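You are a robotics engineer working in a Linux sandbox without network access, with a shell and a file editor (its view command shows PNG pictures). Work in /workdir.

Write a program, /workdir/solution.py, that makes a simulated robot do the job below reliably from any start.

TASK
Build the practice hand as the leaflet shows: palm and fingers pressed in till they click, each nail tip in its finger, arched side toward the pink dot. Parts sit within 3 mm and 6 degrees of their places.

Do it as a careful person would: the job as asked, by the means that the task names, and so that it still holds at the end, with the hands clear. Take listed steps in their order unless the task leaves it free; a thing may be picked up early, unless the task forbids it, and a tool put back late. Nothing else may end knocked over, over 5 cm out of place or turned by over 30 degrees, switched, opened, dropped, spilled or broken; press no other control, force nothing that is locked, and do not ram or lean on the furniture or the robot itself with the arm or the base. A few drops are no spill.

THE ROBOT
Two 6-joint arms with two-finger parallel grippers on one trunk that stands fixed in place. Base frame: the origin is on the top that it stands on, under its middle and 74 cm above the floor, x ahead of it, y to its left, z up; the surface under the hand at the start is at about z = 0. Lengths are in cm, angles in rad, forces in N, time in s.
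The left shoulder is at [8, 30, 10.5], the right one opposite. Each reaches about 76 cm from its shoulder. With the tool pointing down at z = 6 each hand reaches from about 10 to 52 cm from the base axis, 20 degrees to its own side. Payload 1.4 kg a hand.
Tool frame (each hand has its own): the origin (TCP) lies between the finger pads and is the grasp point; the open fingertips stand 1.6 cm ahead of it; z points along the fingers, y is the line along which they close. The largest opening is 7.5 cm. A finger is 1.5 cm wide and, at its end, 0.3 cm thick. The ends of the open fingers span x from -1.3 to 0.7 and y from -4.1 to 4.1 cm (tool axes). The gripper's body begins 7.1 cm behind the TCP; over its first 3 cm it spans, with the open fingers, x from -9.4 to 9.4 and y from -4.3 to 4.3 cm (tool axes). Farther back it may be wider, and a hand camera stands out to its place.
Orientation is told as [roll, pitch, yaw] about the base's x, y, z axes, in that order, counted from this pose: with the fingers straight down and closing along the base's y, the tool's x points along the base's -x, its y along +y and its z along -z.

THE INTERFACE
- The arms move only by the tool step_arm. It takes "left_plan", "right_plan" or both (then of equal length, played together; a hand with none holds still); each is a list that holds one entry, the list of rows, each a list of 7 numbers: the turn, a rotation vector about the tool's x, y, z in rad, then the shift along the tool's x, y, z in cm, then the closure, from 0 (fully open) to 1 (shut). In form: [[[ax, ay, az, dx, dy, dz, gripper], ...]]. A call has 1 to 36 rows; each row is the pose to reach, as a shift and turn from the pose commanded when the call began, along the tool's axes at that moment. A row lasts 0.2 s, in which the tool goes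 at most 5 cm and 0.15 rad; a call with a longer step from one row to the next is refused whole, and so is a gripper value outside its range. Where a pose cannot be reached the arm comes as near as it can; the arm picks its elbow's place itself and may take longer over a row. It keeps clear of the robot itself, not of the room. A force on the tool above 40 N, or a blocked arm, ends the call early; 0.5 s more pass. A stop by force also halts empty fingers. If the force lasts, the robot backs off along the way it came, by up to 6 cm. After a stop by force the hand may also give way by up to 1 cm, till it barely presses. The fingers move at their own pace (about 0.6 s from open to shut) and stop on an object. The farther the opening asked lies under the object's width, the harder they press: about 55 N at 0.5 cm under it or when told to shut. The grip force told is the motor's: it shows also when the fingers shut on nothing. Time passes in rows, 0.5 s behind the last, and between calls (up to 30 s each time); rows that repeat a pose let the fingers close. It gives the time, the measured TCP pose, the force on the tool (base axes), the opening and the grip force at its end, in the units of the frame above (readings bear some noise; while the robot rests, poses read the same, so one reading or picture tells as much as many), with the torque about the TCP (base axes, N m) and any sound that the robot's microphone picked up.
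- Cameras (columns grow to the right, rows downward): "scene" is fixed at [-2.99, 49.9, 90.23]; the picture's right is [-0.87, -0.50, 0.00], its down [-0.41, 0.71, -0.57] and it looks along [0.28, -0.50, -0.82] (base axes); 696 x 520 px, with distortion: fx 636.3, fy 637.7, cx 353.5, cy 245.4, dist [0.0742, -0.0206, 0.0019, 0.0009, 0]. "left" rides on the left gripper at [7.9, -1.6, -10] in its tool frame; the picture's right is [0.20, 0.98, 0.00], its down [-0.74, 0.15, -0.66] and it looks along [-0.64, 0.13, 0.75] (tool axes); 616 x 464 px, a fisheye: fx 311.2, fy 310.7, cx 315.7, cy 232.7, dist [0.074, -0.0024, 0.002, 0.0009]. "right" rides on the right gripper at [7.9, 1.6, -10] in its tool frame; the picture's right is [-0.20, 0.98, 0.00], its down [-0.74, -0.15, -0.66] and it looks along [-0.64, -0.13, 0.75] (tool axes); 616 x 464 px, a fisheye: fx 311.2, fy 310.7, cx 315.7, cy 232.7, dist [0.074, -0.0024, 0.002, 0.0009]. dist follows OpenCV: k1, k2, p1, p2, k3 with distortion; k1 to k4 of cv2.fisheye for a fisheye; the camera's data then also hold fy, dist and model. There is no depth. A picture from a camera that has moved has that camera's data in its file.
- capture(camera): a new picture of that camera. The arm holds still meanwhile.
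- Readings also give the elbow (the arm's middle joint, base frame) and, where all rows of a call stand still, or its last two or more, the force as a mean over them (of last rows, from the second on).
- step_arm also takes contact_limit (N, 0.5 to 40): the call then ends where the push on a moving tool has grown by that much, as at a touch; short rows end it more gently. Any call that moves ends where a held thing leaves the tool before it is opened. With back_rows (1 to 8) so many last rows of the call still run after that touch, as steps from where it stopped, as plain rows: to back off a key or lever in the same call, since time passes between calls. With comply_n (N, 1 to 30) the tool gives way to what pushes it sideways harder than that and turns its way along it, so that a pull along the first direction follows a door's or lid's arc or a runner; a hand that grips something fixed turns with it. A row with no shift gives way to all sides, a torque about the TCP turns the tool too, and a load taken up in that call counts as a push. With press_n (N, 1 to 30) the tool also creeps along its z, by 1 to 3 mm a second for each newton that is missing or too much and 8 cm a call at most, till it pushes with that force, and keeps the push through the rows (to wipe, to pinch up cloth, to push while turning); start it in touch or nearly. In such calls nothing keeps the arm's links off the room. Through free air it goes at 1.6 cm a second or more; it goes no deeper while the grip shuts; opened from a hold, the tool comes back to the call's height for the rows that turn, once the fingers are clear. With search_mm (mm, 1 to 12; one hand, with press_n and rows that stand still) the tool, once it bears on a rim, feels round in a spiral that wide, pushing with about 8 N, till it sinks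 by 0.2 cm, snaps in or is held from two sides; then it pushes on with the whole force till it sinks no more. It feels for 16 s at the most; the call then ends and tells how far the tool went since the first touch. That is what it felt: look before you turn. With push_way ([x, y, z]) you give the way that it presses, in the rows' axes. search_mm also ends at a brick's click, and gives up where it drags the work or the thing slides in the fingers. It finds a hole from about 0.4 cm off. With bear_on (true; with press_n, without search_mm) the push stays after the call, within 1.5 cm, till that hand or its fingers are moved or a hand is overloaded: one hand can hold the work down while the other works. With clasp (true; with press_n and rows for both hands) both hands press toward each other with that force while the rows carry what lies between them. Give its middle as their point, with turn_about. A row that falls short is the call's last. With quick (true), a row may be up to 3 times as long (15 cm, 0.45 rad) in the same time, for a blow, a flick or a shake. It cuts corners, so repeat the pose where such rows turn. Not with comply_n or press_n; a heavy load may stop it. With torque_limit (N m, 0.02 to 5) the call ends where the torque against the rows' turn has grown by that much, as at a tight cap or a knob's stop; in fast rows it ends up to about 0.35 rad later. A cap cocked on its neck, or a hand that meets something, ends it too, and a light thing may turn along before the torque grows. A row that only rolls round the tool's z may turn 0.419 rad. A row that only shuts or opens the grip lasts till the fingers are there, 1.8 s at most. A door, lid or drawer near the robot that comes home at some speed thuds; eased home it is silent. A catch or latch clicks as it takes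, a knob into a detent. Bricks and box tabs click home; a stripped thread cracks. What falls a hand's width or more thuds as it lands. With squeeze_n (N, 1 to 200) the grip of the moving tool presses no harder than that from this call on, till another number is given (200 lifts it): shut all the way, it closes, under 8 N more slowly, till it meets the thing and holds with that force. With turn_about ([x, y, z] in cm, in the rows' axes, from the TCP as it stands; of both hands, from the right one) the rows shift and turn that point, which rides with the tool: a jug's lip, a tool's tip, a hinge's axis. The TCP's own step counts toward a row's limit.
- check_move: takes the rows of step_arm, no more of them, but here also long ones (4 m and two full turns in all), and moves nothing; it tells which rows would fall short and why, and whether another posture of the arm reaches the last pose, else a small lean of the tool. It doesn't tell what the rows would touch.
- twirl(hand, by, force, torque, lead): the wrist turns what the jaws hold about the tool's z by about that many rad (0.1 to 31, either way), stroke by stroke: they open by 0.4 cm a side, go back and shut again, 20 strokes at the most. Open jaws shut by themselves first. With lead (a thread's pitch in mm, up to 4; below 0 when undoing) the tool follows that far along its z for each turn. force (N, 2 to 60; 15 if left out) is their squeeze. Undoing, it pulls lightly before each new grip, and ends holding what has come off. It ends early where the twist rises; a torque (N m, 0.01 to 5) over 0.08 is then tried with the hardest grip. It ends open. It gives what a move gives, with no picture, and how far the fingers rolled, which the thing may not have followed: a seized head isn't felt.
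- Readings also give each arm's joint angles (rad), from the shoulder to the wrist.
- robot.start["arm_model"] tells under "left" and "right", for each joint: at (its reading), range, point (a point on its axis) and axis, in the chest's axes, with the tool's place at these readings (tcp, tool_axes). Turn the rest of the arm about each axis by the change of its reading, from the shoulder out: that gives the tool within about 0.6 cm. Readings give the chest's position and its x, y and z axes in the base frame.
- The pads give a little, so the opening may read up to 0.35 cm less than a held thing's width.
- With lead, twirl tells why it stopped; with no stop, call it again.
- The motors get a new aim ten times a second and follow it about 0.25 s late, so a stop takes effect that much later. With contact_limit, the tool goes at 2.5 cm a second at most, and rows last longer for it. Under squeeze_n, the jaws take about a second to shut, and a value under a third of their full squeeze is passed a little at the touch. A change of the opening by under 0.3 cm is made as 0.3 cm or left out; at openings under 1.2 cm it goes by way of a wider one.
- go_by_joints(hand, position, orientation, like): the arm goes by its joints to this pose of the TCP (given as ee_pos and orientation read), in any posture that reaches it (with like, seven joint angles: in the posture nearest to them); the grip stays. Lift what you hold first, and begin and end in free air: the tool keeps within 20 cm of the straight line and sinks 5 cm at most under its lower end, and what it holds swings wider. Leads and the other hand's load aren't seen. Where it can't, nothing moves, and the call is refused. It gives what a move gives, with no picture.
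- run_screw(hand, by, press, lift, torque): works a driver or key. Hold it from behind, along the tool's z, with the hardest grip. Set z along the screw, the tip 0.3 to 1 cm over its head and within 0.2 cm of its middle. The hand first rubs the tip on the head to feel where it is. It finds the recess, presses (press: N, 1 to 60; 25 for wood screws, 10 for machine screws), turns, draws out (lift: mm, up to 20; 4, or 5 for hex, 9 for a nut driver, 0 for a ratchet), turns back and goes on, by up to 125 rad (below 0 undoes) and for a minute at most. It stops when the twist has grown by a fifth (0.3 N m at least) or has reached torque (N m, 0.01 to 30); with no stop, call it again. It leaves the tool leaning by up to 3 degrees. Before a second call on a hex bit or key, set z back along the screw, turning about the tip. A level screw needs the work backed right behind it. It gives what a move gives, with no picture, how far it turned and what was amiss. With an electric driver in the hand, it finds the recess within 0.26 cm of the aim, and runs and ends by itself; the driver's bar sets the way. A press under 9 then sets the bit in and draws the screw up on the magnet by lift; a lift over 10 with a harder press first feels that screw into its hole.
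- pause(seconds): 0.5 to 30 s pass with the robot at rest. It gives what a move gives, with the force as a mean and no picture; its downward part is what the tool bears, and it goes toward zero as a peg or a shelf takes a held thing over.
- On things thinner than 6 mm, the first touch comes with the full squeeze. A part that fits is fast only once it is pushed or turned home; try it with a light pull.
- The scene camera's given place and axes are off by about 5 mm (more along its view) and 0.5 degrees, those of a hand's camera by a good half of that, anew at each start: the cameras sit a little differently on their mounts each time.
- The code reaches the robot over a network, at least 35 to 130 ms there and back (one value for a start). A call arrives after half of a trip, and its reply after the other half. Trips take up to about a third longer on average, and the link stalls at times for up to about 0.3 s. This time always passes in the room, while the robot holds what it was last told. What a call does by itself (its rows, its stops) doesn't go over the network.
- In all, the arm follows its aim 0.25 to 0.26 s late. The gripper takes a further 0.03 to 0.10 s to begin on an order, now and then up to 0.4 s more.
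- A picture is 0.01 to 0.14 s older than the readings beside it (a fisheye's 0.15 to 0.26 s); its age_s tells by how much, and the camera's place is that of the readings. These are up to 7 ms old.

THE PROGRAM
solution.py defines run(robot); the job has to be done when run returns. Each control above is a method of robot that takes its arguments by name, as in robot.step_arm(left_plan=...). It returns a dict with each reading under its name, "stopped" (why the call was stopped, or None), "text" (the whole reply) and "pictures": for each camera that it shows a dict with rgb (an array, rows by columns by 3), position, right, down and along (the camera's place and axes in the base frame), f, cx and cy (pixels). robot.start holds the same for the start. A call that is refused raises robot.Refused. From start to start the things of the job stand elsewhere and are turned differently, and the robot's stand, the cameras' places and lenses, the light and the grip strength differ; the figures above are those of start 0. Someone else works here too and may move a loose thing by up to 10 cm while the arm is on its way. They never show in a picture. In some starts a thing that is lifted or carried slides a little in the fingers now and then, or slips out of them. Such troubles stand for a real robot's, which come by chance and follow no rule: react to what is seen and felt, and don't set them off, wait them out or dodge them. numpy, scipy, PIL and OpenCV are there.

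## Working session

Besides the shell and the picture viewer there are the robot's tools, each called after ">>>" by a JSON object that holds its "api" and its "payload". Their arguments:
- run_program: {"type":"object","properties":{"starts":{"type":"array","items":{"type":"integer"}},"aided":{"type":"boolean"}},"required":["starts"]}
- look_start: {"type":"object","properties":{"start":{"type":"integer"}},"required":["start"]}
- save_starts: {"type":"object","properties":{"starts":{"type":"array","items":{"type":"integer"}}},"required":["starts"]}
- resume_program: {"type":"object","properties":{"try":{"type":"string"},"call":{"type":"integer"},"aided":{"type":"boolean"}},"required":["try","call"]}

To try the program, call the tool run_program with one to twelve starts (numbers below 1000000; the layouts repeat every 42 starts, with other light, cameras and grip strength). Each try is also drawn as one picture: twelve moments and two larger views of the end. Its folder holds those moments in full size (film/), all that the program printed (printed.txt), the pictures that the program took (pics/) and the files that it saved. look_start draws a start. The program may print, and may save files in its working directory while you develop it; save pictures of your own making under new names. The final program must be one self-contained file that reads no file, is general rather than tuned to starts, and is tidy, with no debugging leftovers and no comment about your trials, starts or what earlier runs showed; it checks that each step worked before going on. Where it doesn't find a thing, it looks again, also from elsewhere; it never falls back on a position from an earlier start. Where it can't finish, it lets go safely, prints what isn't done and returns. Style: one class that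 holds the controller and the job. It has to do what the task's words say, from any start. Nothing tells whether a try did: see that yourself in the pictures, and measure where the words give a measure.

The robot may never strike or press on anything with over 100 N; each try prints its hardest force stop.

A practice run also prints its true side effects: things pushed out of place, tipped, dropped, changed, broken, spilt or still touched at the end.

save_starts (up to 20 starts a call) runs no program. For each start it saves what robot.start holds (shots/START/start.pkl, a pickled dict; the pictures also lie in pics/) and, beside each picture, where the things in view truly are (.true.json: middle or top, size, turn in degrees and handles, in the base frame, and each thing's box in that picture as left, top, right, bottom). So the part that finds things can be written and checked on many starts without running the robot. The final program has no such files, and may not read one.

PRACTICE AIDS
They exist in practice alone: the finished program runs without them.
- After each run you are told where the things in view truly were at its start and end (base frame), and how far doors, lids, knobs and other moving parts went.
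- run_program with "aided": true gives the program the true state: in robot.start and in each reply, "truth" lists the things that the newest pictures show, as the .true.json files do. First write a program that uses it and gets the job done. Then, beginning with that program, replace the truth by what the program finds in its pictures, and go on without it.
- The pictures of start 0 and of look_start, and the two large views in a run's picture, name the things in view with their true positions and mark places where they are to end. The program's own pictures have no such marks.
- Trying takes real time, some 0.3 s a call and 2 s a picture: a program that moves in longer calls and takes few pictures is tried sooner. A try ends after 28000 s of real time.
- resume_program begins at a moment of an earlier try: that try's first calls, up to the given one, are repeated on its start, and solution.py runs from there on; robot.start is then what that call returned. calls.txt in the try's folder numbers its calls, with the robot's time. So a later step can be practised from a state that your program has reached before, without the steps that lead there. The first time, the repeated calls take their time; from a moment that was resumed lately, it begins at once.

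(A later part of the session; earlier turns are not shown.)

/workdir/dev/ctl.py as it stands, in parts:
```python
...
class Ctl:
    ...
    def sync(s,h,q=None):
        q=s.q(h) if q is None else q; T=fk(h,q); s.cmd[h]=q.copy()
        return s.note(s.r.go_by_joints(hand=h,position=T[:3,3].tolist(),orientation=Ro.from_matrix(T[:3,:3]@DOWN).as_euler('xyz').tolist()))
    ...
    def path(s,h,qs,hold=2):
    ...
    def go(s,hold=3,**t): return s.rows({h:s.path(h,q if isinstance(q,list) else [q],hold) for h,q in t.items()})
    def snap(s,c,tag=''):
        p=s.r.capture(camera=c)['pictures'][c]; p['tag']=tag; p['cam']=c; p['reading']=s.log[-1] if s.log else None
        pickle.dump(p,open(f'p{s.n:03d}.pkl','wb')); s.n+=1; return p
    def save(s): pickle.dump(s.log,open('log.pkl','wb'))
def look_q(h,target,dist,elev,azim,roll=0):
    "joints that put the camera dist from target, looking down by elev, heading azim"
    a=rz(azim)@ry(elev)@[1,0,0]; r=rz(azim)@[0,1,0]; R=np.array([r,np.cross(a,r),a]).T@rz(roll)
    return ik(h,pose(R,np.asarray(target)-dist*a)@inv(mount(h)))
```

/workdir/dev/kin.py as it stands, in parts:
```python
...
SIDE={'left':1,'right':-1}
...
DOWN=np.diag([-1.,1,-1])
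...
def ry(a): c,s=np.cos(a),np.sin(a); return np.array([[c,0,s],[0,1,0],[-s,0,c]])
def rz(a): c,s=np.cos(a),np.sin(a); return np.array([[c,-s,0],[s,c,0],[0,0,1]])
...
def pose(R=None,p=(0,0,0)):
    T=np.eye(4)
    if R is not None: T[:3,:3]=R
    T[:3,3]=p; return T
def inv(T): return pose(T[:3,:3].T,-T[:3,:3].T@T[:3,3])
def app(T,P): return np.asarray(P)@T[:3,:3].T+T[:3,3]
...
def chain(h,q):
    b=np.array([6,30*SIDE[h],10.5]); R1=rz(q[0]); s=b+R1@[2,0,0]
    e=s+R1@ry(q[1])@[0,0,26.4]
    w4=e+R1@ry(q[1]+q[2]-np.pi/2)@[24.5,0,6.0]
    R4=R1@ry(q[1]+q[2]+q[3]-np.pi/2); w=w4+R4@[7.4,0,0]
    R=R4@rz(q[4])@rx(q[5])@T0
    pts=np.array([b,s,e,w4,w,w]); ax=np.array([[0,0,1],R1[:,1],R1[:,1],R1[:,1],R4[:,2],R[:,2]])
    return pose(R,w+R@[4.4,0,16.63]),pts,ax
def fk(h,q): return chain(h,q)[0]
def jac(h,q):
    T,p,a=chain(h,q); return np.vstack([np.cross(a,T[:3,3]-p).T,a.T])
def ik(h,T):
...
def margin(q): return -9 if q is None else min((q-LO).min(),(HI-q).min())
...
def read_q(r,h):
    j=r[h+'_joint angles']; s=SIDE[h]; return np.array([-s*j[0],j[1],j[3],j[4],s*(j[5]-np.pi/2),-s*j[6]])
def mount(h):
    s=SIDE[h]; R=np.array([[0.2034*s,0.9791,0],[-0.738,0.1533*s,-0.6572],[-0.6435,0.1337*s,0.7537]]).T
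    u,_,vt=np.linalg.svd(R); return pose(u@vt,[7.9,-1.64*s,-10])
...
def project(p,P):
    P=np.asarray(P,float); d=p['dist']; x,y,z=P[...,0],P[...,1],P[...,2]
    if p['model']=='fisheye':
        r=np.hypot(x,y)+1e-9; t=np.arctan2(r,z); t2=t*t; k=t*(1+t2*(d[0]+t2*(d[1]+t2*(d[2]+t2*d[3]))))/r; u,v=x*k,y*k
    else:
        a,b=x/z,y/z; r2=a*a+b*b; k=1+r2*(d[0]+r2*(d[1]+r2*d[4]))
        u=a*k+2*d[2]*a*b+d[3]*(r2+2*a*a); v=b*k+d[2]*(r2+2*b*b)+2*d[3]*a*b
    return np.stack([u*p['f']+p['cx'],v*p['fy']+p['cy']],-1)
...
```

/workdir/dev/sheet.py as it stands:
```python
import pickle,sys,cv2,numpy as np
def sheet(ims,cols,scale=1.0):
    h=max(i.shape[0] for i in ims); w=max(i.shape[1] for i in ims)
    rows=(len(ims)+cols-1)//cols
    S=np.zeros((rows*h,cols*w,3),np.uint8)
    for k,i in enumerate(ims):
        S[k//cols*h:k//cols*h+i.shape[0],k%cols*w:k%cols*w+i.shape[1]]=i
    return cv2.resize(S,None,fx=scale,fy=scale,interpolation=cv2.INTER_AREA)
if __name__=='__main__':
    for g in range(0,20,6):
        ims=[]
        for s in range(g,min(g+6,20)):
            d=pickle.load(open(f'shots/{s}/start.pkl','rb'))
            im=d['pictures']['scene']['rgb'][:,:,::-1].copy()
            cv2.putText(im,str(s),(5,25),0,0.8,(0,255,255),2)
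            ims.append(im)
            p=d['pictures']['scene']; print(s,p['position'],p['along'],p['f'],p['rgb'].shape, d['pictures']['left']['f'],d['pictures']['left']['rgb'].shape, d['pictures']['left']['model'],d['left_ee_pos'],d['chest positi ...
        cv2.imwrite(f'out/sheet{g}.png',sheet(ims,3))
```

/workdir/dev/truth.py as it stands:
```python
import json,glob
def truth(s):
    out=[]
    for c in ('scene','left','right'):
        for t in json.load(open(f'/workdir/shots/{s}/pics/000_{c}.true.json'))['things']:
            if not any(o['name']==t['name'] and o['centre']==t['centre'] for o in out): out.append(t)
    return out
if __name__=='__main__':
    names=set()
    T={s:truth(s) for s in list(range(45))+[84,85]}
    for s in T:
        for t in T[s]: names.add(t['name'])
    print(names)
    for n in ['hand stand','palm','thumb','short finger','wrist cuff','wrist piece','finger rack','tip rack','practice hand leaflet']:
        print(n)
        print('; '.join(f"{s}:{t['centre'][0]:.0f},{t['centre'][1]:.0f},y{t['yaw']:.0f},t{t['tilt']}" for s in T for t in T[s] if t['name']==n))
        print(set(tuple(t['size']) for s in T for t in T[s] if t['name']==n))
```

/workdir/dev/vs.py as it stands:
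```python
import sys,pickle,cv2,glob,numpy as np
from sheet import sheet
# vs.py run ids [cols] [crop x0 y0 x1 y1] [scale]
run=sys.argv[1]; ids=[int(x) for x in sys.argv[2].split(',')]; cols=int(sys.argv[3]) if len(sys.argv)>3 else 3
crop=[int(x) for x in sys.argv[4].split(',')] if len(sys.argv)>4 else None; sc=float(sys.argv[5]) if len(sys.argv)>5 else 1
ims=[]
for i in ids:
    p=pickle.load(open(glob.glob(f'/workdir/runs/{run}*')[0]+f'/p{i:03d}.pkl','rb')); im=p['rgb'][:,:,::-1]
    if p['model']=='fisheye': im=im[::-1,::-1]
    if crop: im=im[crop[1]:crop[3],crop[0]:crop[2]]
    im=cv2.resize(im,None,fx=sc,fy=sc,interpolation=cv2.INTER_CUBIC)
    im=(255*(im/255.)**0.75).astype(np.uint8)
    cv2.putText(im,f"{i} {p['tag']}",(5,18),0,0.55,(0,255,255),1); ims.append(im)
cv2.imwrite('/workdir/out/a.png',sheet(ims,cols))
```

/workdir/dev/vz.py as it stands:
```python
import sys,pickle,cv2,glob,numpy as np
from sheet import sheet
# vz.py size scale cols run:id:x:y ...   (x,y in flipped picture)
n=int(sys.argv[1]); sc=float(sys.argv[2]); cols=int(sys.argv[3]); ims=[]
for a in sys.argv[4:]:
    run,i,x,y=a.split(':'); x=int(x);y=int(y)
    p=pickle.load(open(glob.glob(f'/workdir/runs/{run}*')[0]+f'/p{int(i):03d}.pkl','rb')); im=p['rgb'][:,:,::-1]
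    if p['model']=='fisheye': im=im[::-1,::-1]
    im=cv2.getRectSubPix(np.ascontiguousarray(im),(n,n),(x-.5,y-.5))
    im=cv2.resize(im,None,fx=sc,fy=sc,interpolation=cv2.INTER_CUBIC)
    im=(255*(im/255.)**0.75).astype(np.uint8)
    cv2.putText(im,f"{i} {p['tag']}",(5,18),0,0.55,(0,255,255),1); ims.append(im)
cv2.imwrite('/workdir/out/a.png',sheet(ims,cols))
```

View /workdir/out/a.png

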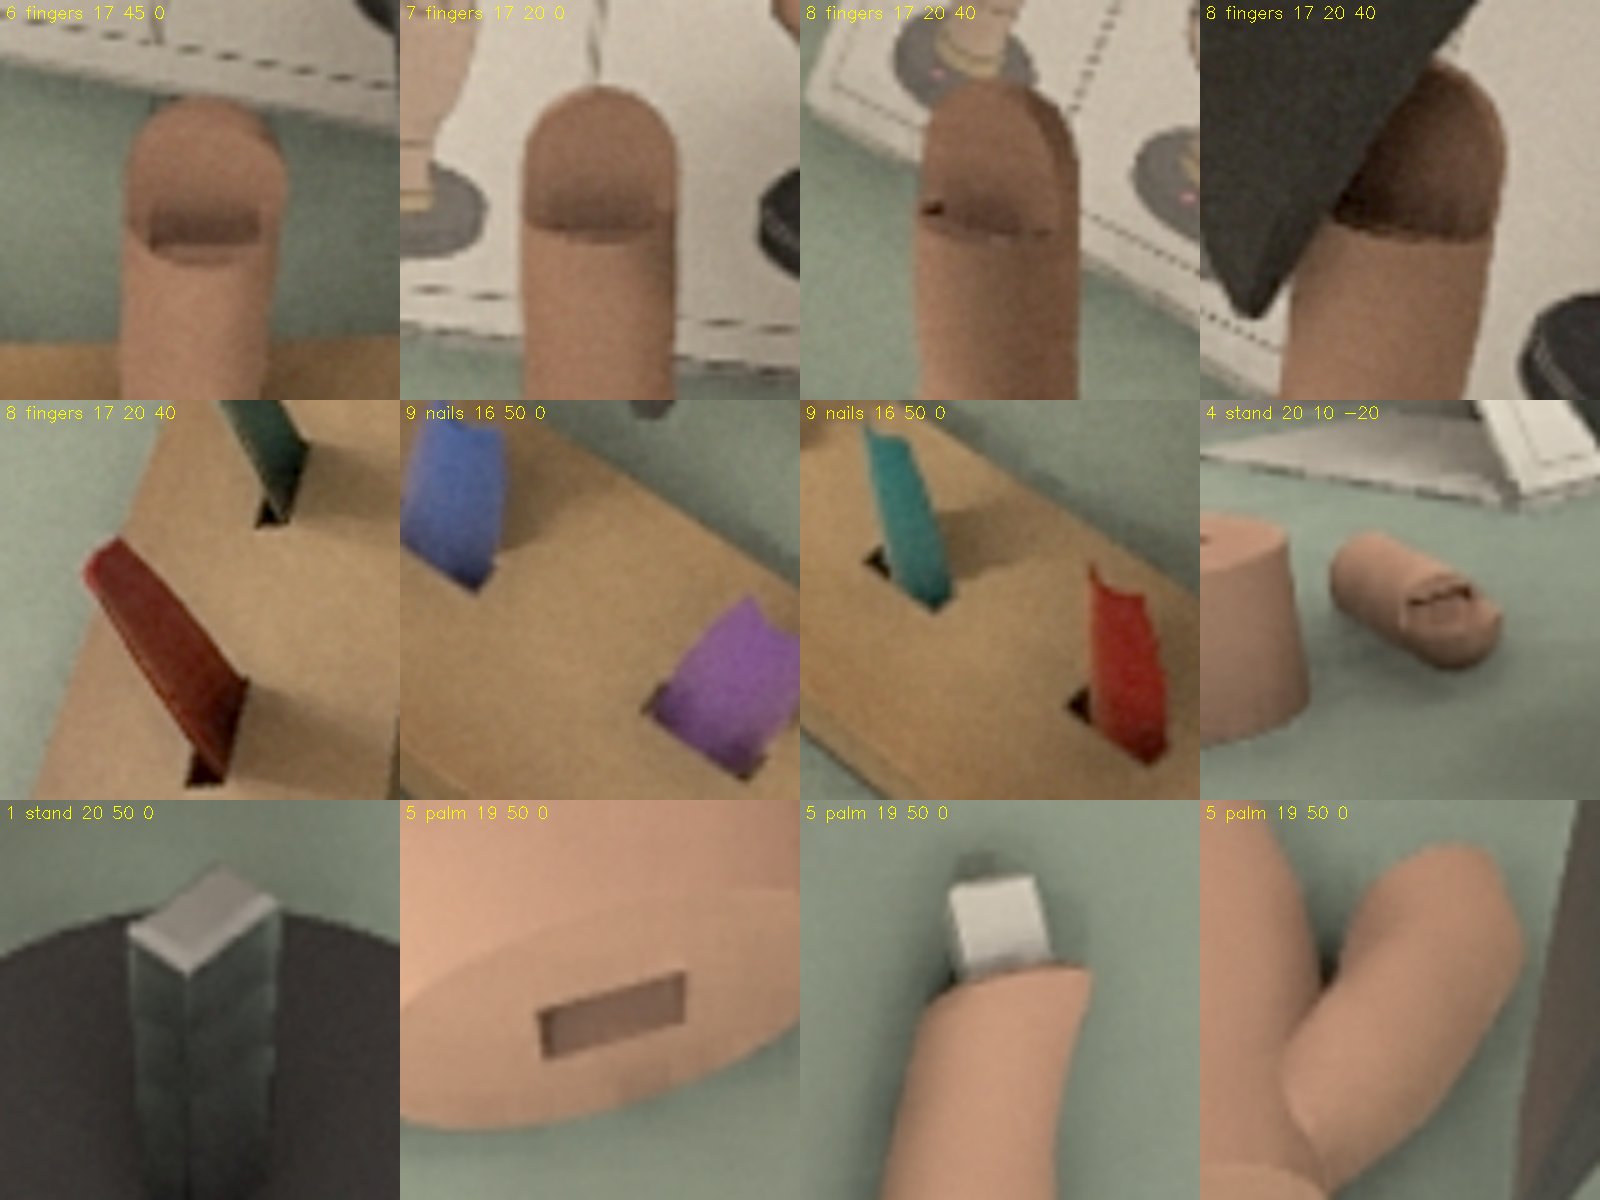

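```bash
cd /workdir/dev; cat > a2.py <<'E'
import sys,pickle
from kin import *
from truth import truth
np.set_printoptions(precision=2,suppress=True,linewidth=200)
for run in ('006_start3','006_start10'):
  L=pickle.load(open('../runs/'+run+'/log.pkl','rb'))
  for h in SIDE:
    E=[];Tq=[];N=[]
    for r in L[3:]:
        q=read_q(r,h); J=jac(h,q); J[:3]/=100
        Tq.append(J.T@np.r_[r[h+'_wrist_force'],r[h+'_ft_torque']]); E.append(q-r['cmd'][h]); N.append(fk(h,q)[:3,3]-r[h+'_ee_pos'])
    E=np.array(E);Tq=np.array(Tq)
    print(run,h,'k',np.array([np.polyfit(E[:,j],Tq[:,j],1)[0] for j in range(6)]),'off',np.array([np.polyfit(E[:,j],Tq[:,j],1)[1] for j in range(6)]),'fk-vs-pos sd',np.std(N,0))
import collections
C=collections.Counter()
for s in range(42):
    T=truth(s); R={t['name']:t for t in T}
    for rack,key in(('tip rack','nail'),('finger rack','m finger'),('finger rack','long')):
        if rack in R:
            r=R[rack]
            for t in T:
                if key in t['name']:
                    d=rz(-np.radians(r['yaw']))@(np.array(t['centre'])-r['centre'])
                    C[(t['name'],round(d[0]*2)/2,round(d[1]*2)/2,t['yaw']-r['yaw'],t['tilt'])]+=1
for k in sorted(C): print(k,C[k])
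E
python3 a2.py
```

```text
006_start3 left k [37.44 40.15 46.16  6.93  8.86  8.66] off [ 0.05 -0.13  0.06 -0.06  0.02  0.02] fk-vs-pos sd [0.02 0.02 0.03]
006_start3 right k [59.49 38.71 60.68  6.1   8.84  9.  ] off [ 0.   -0.01 -0.11 -0.1  -0.03  0.  ] fk-vs-pos sd [0.02 0.02 0.03]
006_start10 left k [44.08 42.3  52.58  8.44  8.06  9.64] off [-0.03 -0.04  0.   -0.04  0.02 -0.01] fk-vs-pos sd [0.02 0.03 0.03]
006_start10 right k [50.46 43.64 65.14 14.78  8.64  8.8 ] off [-0.03  0.03 -0.14 -0.07  0.01 -0.01] fk-vs-pos sd [0.02 0.02 0.03]
('blue nail tip', 3.5, 0.0, 0.0, 0) 30
('long finger', 8.5, 0.0, -1.0, 0) 1
('long finger', 8.5, 0.0, 0.0, 0) 41
('medium finger', -4.5, 0.0, 0.0, 0) 3
('medium finger', -4.0, 0.0, 0.0, 0) 39
('medium finger', 4.0, 0.0, 0.0, 0) 38
('medium finger', 4.5, 0.0, 0.0, 0) 4
('purple nail tip', 6.5, 0.0, 0.0, 0) 4
('purple nail tip', 7.0, 0.0, 0.0, 0) 27
('red nail tip', 0.0, 0.0, 0.0, 0) 30
('teal nail tip', -3.5, 0.0, 0.0, 0) 30
('yellow nail tip', -7.0, 0.0, 0.0, 0) 24
('yellow nail tip', -6.5, 0.0, 0.0, 0) 8
```

```bash
cd /workdir
cat > solution.py <<'E'
import sys; sys.path.insert(0,'/workdir/dev')
from ctl import *
d2r=np.pi/180
def run(robot):
    c=Ctl(robot); rng=np.random.default_rng(1)
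    for h in SIDE: c.sync(h)
    home={h:ik(h,pose(rz(0.3*SIDE[h])@ry(-0.6)@DOWN,[28,36*SIDE[h],26])) for h in SIDE}
    c.go(**home); p=c.snap('scene')
    tr={t['name']:t for t in robot.start['truth']}
    tr.update({t['name']:t for t in robot.capture(camera='scene')['truth']})
    pickle.dump(tr,open('truth.pkl','wb'))
    for g in (0,0.5,1):
        c.g={h:g for h in SIDE}; c.go(**home,hold=5)
        for h in SIDE: c.snap(h,f'grip {g}')
    c.g={h:0 for h in SIDE}
    S=np.array(tr['hand stand']['centre'])
    for h in SIDE:
        n=0
        while n<22:
            tgt=S+rng.normal(0,2,3)-[0,0,0]
            q=look_q(h,tgt,rng.uniform(20,30),rng.uniform(15,75)*d2r,rng.uniform(-150,150)*d2r,rng.uniform(-150,150)*d2r)
            if margin(q)<0.08: continue
            def ok(q):
                T,pts,_=chain(h,q); P=app(T,[[0,4.5,1.6],[0,-4.5,1.6],[9.4,0,-10],[9.4,2,-8],[9.4,-2,-8],[-9.4,7,-7],[-9.4,-7,-7]])
                return P[:,2].min()>(12 if h=='right' else 10) and P[:,0].max()<48 and P[:,0].min()>12 and pts[3:,0].max()<46 and (P[:,1]*SIDE[h]).min()>-15
            if not all(ok(c.cmd[h]+(q-c.cmd[h])*k/10) for k in range(1,11)): continue
            cam=fk(h,q)@mount(h); uv=project(robot.start['pictures'][h],app(inv(cam),S))
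            if uv[1]>235: continue
            c.go(**{h:q},hold=7); c.snap(h,f'stand'); n+=1
        c.go(**{h:home[h]})
    # each other's gripper
    for R in (rz(-np.pi/2)@ry(-1.2),rz(-0.6)@ry(-1.2),rz(-np.pi/2)@ry(-1.2)@rz(-1.5),rz(-0.5)@ry(-1.3)@rz(1.5),rz(0.2)@ry(-0.9)):
        q=ik('left',pose(R@DOWN,[33,8,26]))
        qr=look_q('right',[30,12,27],27,0*d2r,85*d2r,0)
        if margin(q)<0 or margin(qr)<0: print('no',q,qr); continue
        c.go(left=q,right=qr,hold=6); c.snap('right','other'); c.snap('left','other')
    c.save()
E
python3 -c "
import sys; sys.path.insert(0,'dev')
from ctl import *
d2r=np.pi/180
print(look_q('right',[30,12,27],27,0*d2r,85*d2r,0))"
```

```text
[ 0.71630783 -0.08210726  1.50344787  1.03013625  0.55058639 -0.76969236]
```

>>> {"api": "run_program", "payload": {"starts": [3,4,29], "aided": true}}

```text
start 3: the program crashed; ended at 10 s after 14 calls; force stops 0; side effects: none; picture: runs/008_start3/film.png
truly, at the start (base frame, cm): wrist cuff middle [22.5, 25.0, 0.5], turned 179.0 degrees; wrist piece middle [48.0, 8.5, 1.5], turned 176.0 degrees; yellow nail tip middle [30.5, -16.0, 2.2], turned -113.0 degrees; purple nail tip middle [25.3, -28.5, 2.2], turned -113.0 degrees; teal nail tip middle [29.2, -19.1, 2.2], turned -113.0 degrees; blue nail tip middle [26.6, -25.4, 2.2], turned -113.0 degrees; red nail tip middle [27.9, -22.2, 2.2], turned -113.0 degrees; palm middle [45.3, 30.4, 1.7], turned 107.0 degrees; long finger middle [43.1, -28.0, 5.3], turned -79.0 degrees; medium finger middle [40.7, -15.6, 4.8], turned -79.0 degrees; medium finger middle [42.3, -23.9, 4.8], turned -79.0 degrees; short finger middle [46.9, 4.0, 0.9], turned 70.0 degrees; thumb middle [34.7, 24.3, 0.9], turned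 -87.0 degrees; finger rack middle [41.5, -19.7, 0.9], turned -79.0 degrees; tip rack middle [27.9, -22.2, 0.7], turned -113.0 degrees; practice hand leaflet middle [60.5, -27.1, 13.3], turned -96.0 degrees
truly, at the end (base frame, cm): wrist cuff middle [22.5, 25.0, 0.5], turned 179.0 degrees; wrist piece middle [48.0, 8.5, 1.5], turned 176.0 degrees; yellow nail tip middle [30.5, -16.0, 2.2], turned -113.0 degrees; purple nail tip middle [25.3, -28.5, 2.2], turned -113.0 degrees; teal nail tip middle [29.2, -19.1, 2.2], turned -113.0 degrees; blue nail tip middle [26.6, -25.4, 2.2], turned -113.0 degrees; red nail tip middle [27.9, -22.2, 2.2], turned -113.0 degrees; palm middle [45.3, 30.4, 1.7], turned 107.0 degrees; long finger middle [43.1, -28.0, 5.3], turned -79.0 degrees; medium finger middle [40.7, -15.6, 4.8], turned -79.0 degrees; medium finger middle [42.3, -23.9, 4.8], turned -79.0 degrees; short finger middle [46.9, 4.0, 0.9], turned 70.0 degrees; thumb middle [34.7, 24.3, 0.9], turned -87.0 degrees; tip rack middle [27.9, -22.2, 0.7], turned -113.0 degrees; finger rack middle [41.5, -19.7, 0.9], turned -79.0 degrees; practice hand leaflet middle [60.5, -27.1, 13.3], turned -96.0 degrees
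Traceback (most recent call last):
  File "solution.py", line 16, in run
    S=np.array(tr['hand stand']['centre'])
               ~~^^^^^^^^^^^^^^
KeyError: 'hand stand'

start 4: the program ran to its end; ended at 208 s after 116 calls; force stops 0; side effects: none; picture: runs/008_start4/film.png
truly, at the start (base frame, cm): wrist cuff middle [34.9, 40.8, 0.5], turned -5.0 degrees; wrist piece middle [24.4, 16.1, 1.5], turned 47.0 degrees; yellow nail tip middle [29.8, -15.7, 2.2], turned -98.0 degrees; purple nail tip middle [27.8, -29.1, 2.2], turned -98.0 degrees; teal nail tip middle [29.3, -19.1, 2.2], turned -98.0 degrees; blue nail tip middle [28.3, -25.8, 2.2], turned -98.0 degrees; red nail tip middle [28.8, -22.4, 2.2], turned -98.0 degrees; palm middle [44.0, 24.1, 1.7], turned -141.0 degrees; long finger middle [41.4, -24.7, 5.3], turned -84.0 degrees; medium finger middle [40.1, -12.2, 4.8], turned -84.0 degrees; medium finger middle [41.0, -20.5, 4.8], turned -84.0 degrees; short finger middle [49.5, -14.5, 0.9], turned 128.0 degrees; thumb middle [24.2, 4.2, 0.9], turned -119.0 degrees; finger rack middle [40.6, -16.4, 0.9], turned -84.0 degrees; tip rack middle [28.8, -22.4, 0.7], turned -98.0 degrees; practice hand leaflet middle [65.9, -28.4, 13.3], turned -89.0 degrees
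truly, at the end (base frame, cm): wrist cuff middle [34.9, 40.8, 0.5], turned -5.0 degrees; wrist piece middle [24.4, 16.1, 1.5], turned 47.0 degrees; yellow nail tip middle [29.8, -15.7, 2.2], turned -98.0 degrees; teal nail tip middle [29.3, -19.1, 2.2], turned -98.0 degrees; blue nail tip middle [28.3, -25.8, 2.2], turned -98.0 degrees; red nail tip middle [28.8, -22.4, 2.2], turned -98.0 degrees; palm middle [44.0, 24.1, 1.7], turned -141.0 degrees; medium finger middle [40.1, -12.2, 4.8], turned -84.0 degrees; medium finger middle [41.0, -20.5, 4.8], turned -84.0 degrees; short finger middle [49.5, -14.5, 0.9], turned 128.0 degrees; thumb middle [24.2, 4.2, 0.9], turned -119.0 degrees; hand stand middle [36.0, 5.0, 3.8], turned -90.0 degrees; finger rack middle [40.6, -16.4, 0.9], turned -84.0 degrees; tip rack middle [28.8, -22.4, 0.7], turned -98.0 degrees
no [-0.28453128 -0.30238491  2.00955469  0.80906908 -1.10745674  2.39172808] [ 0.71630783 -0.08210726  1.50344787  1.03013625  0.55058639 -0.76969236]

start 29: the program ran to its end; ended at 215 s after 116 calls; force stops 0; side effects: none; picture: runs/008_start29/film.png
truly, at the start (base frame, cm): wrist cuff middle [57.4, 27.7, 0.5], turned -34.0 degrees; wrist piece middle [36.1, 19.3, 1.5], turned -143.0 degrees; yellow nail tip middle [28.0, -9.0, 2.2], turned -121.0 degrees; teal nail tip middle [26.3, -12.0, 2.2], turned -121.0 degrees; palm middle [32.5, 36.7, 1.7], turned -119.0 degrees; long finger middle [37.8, -27.0, 5.3], turned -92.0 degrees; medium finger middle [38.3, -14.5, 4.8], turned -92.0 degrees; medium finger middle [38.0, -22.8, 4.8], turned -92.0 degrees; short finger middle [47.7, -14.4, 0.9], turned -42.0 degrees; thumb middle [23.9, 2.7, 0.9], turned 18.0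 degrees; finger rack middle [38.1, -18.7, 0.9], turned -92.0 degrees; tip rack middle [24.6, -14.9, 0.7], turned -121.0 degrees; hand stand middle [36.0, 5.0, 3.8], turned -90.0 degrees; practice hand leaflet middle [67.3, -27.4, 13.3], turned -97.0 degrees
truly, at the end (base frame, cm): wrist cuff middle [57.4, 27.7, 0.5], turned -34.0 degrees; wrist piece middle [36.1, 19.3, 1.5], turned -143.0 degrees; palm middle [32.5, 36.7, 1.7], turned -119.0 degrees; long finger middle [37.8, -27.0, 5.3], turned -92.0 degrees; medium finger middle [38.0, -22.8, 4.8], turned -92.0 degrees; short finger middle [47.7, -14.4, 0.9], turned -42.0 degrees; thumb middle [23.9, 2.7, 0.9], turned 18.0 degrees; hand stand middle [36.0, 5.0, 3.8], turned -90.0 degrees; tip rack middle [24.6, -14.9, 0.7], turned -121.0 degrees; finger rack middle [38.1, -18.7, 0.9], turned -92.0 degrees
no [-0.28453128 -0.30238491  2.00955469  0.80906908 -1.10745674  2.39172808] [ 0.71630783 -0.08210726  1.50344787  1.03013625  0.55058639 -0.76969236]
```

```bash
cd /workdir/dev; python3 vs.py 008_start4 51,53,55,57 2 100,50,516,400 2
```

```text
(no output)
```

View /workdir/out/a.png

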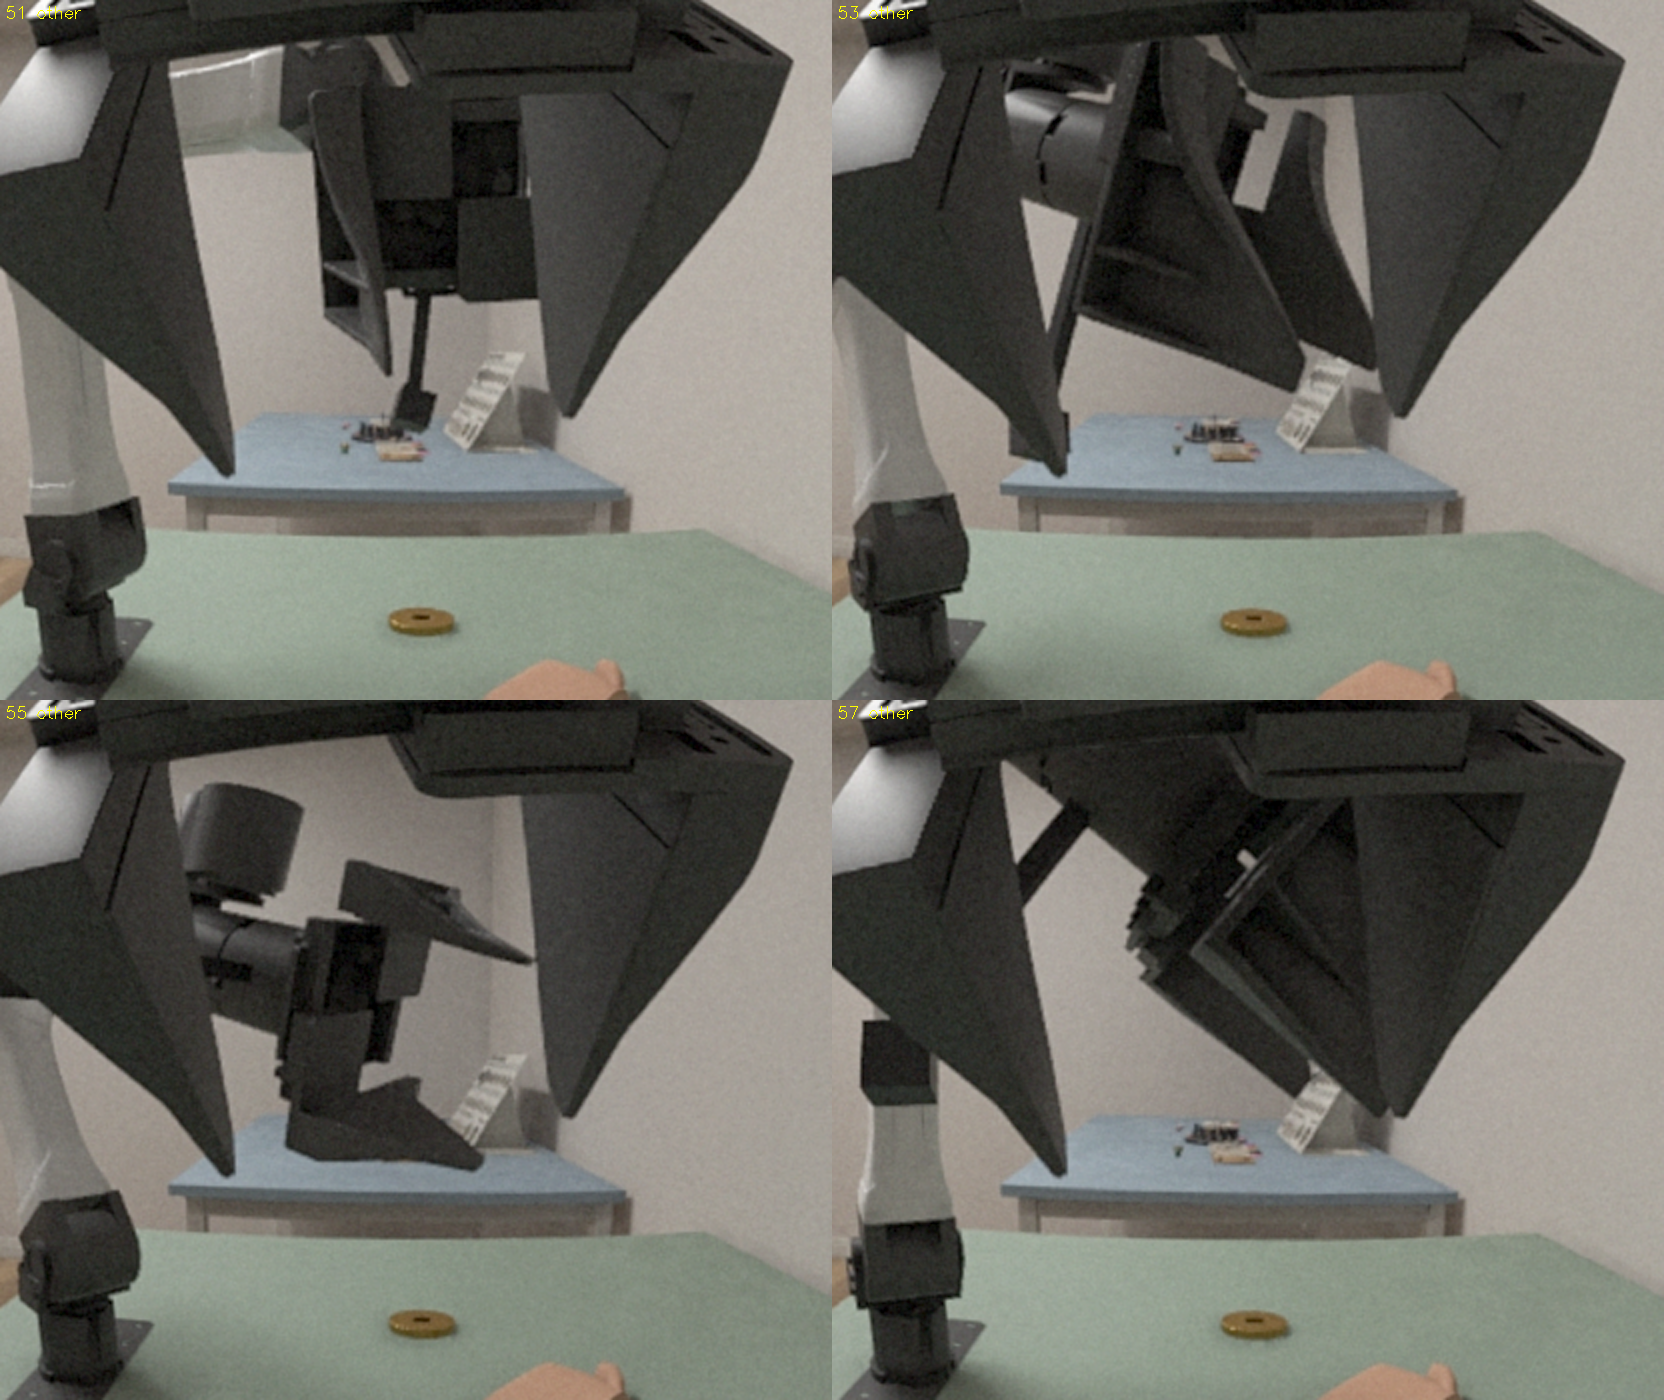

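```bash
cd /workdir/dev; cat > g1.py <<'E'
import pickle,cv2,numpy as np
from sheet import sheet
ims=[]
for i in (1,3,5):
    p=pickle.load(open(f'/workdir/runs/008_start29/p{i:03d}.pkl','rb')); print(p['reading']['left_grip_width'])
    im=p['rgb'][:,:,::-1]; im=(255*np.clip(im/150.,0,1)**0.7).astype(np.uint8)[150:464,60:540]
    im=cv2.resize(im,None,fx=2,fy=2,interpolation=cv2.INTER_CUBIC)
    for x in range(100,540,50): cv2.line(im,((x-60)*2,0),((x-60)*2,8),(0,0,255)); cv2.putText(im,str(x),((x-60)*2-12,22),0,0.4,(0,0,255))
    for y in range(200,464,50): cv2.line(im,(0,(y-150)*2),(8,(y-150)*2),(0,0,255)); cv2.putText(im,str(y),(10,(y-150)*2+4),0,0.4,(0,0,255))
    ims.append(im)
cv2.imwrite('/workdir/out/a.png',sheet(ims,2))
E
python3 g1.py
```

```text
7.5
3.8
0.0
```

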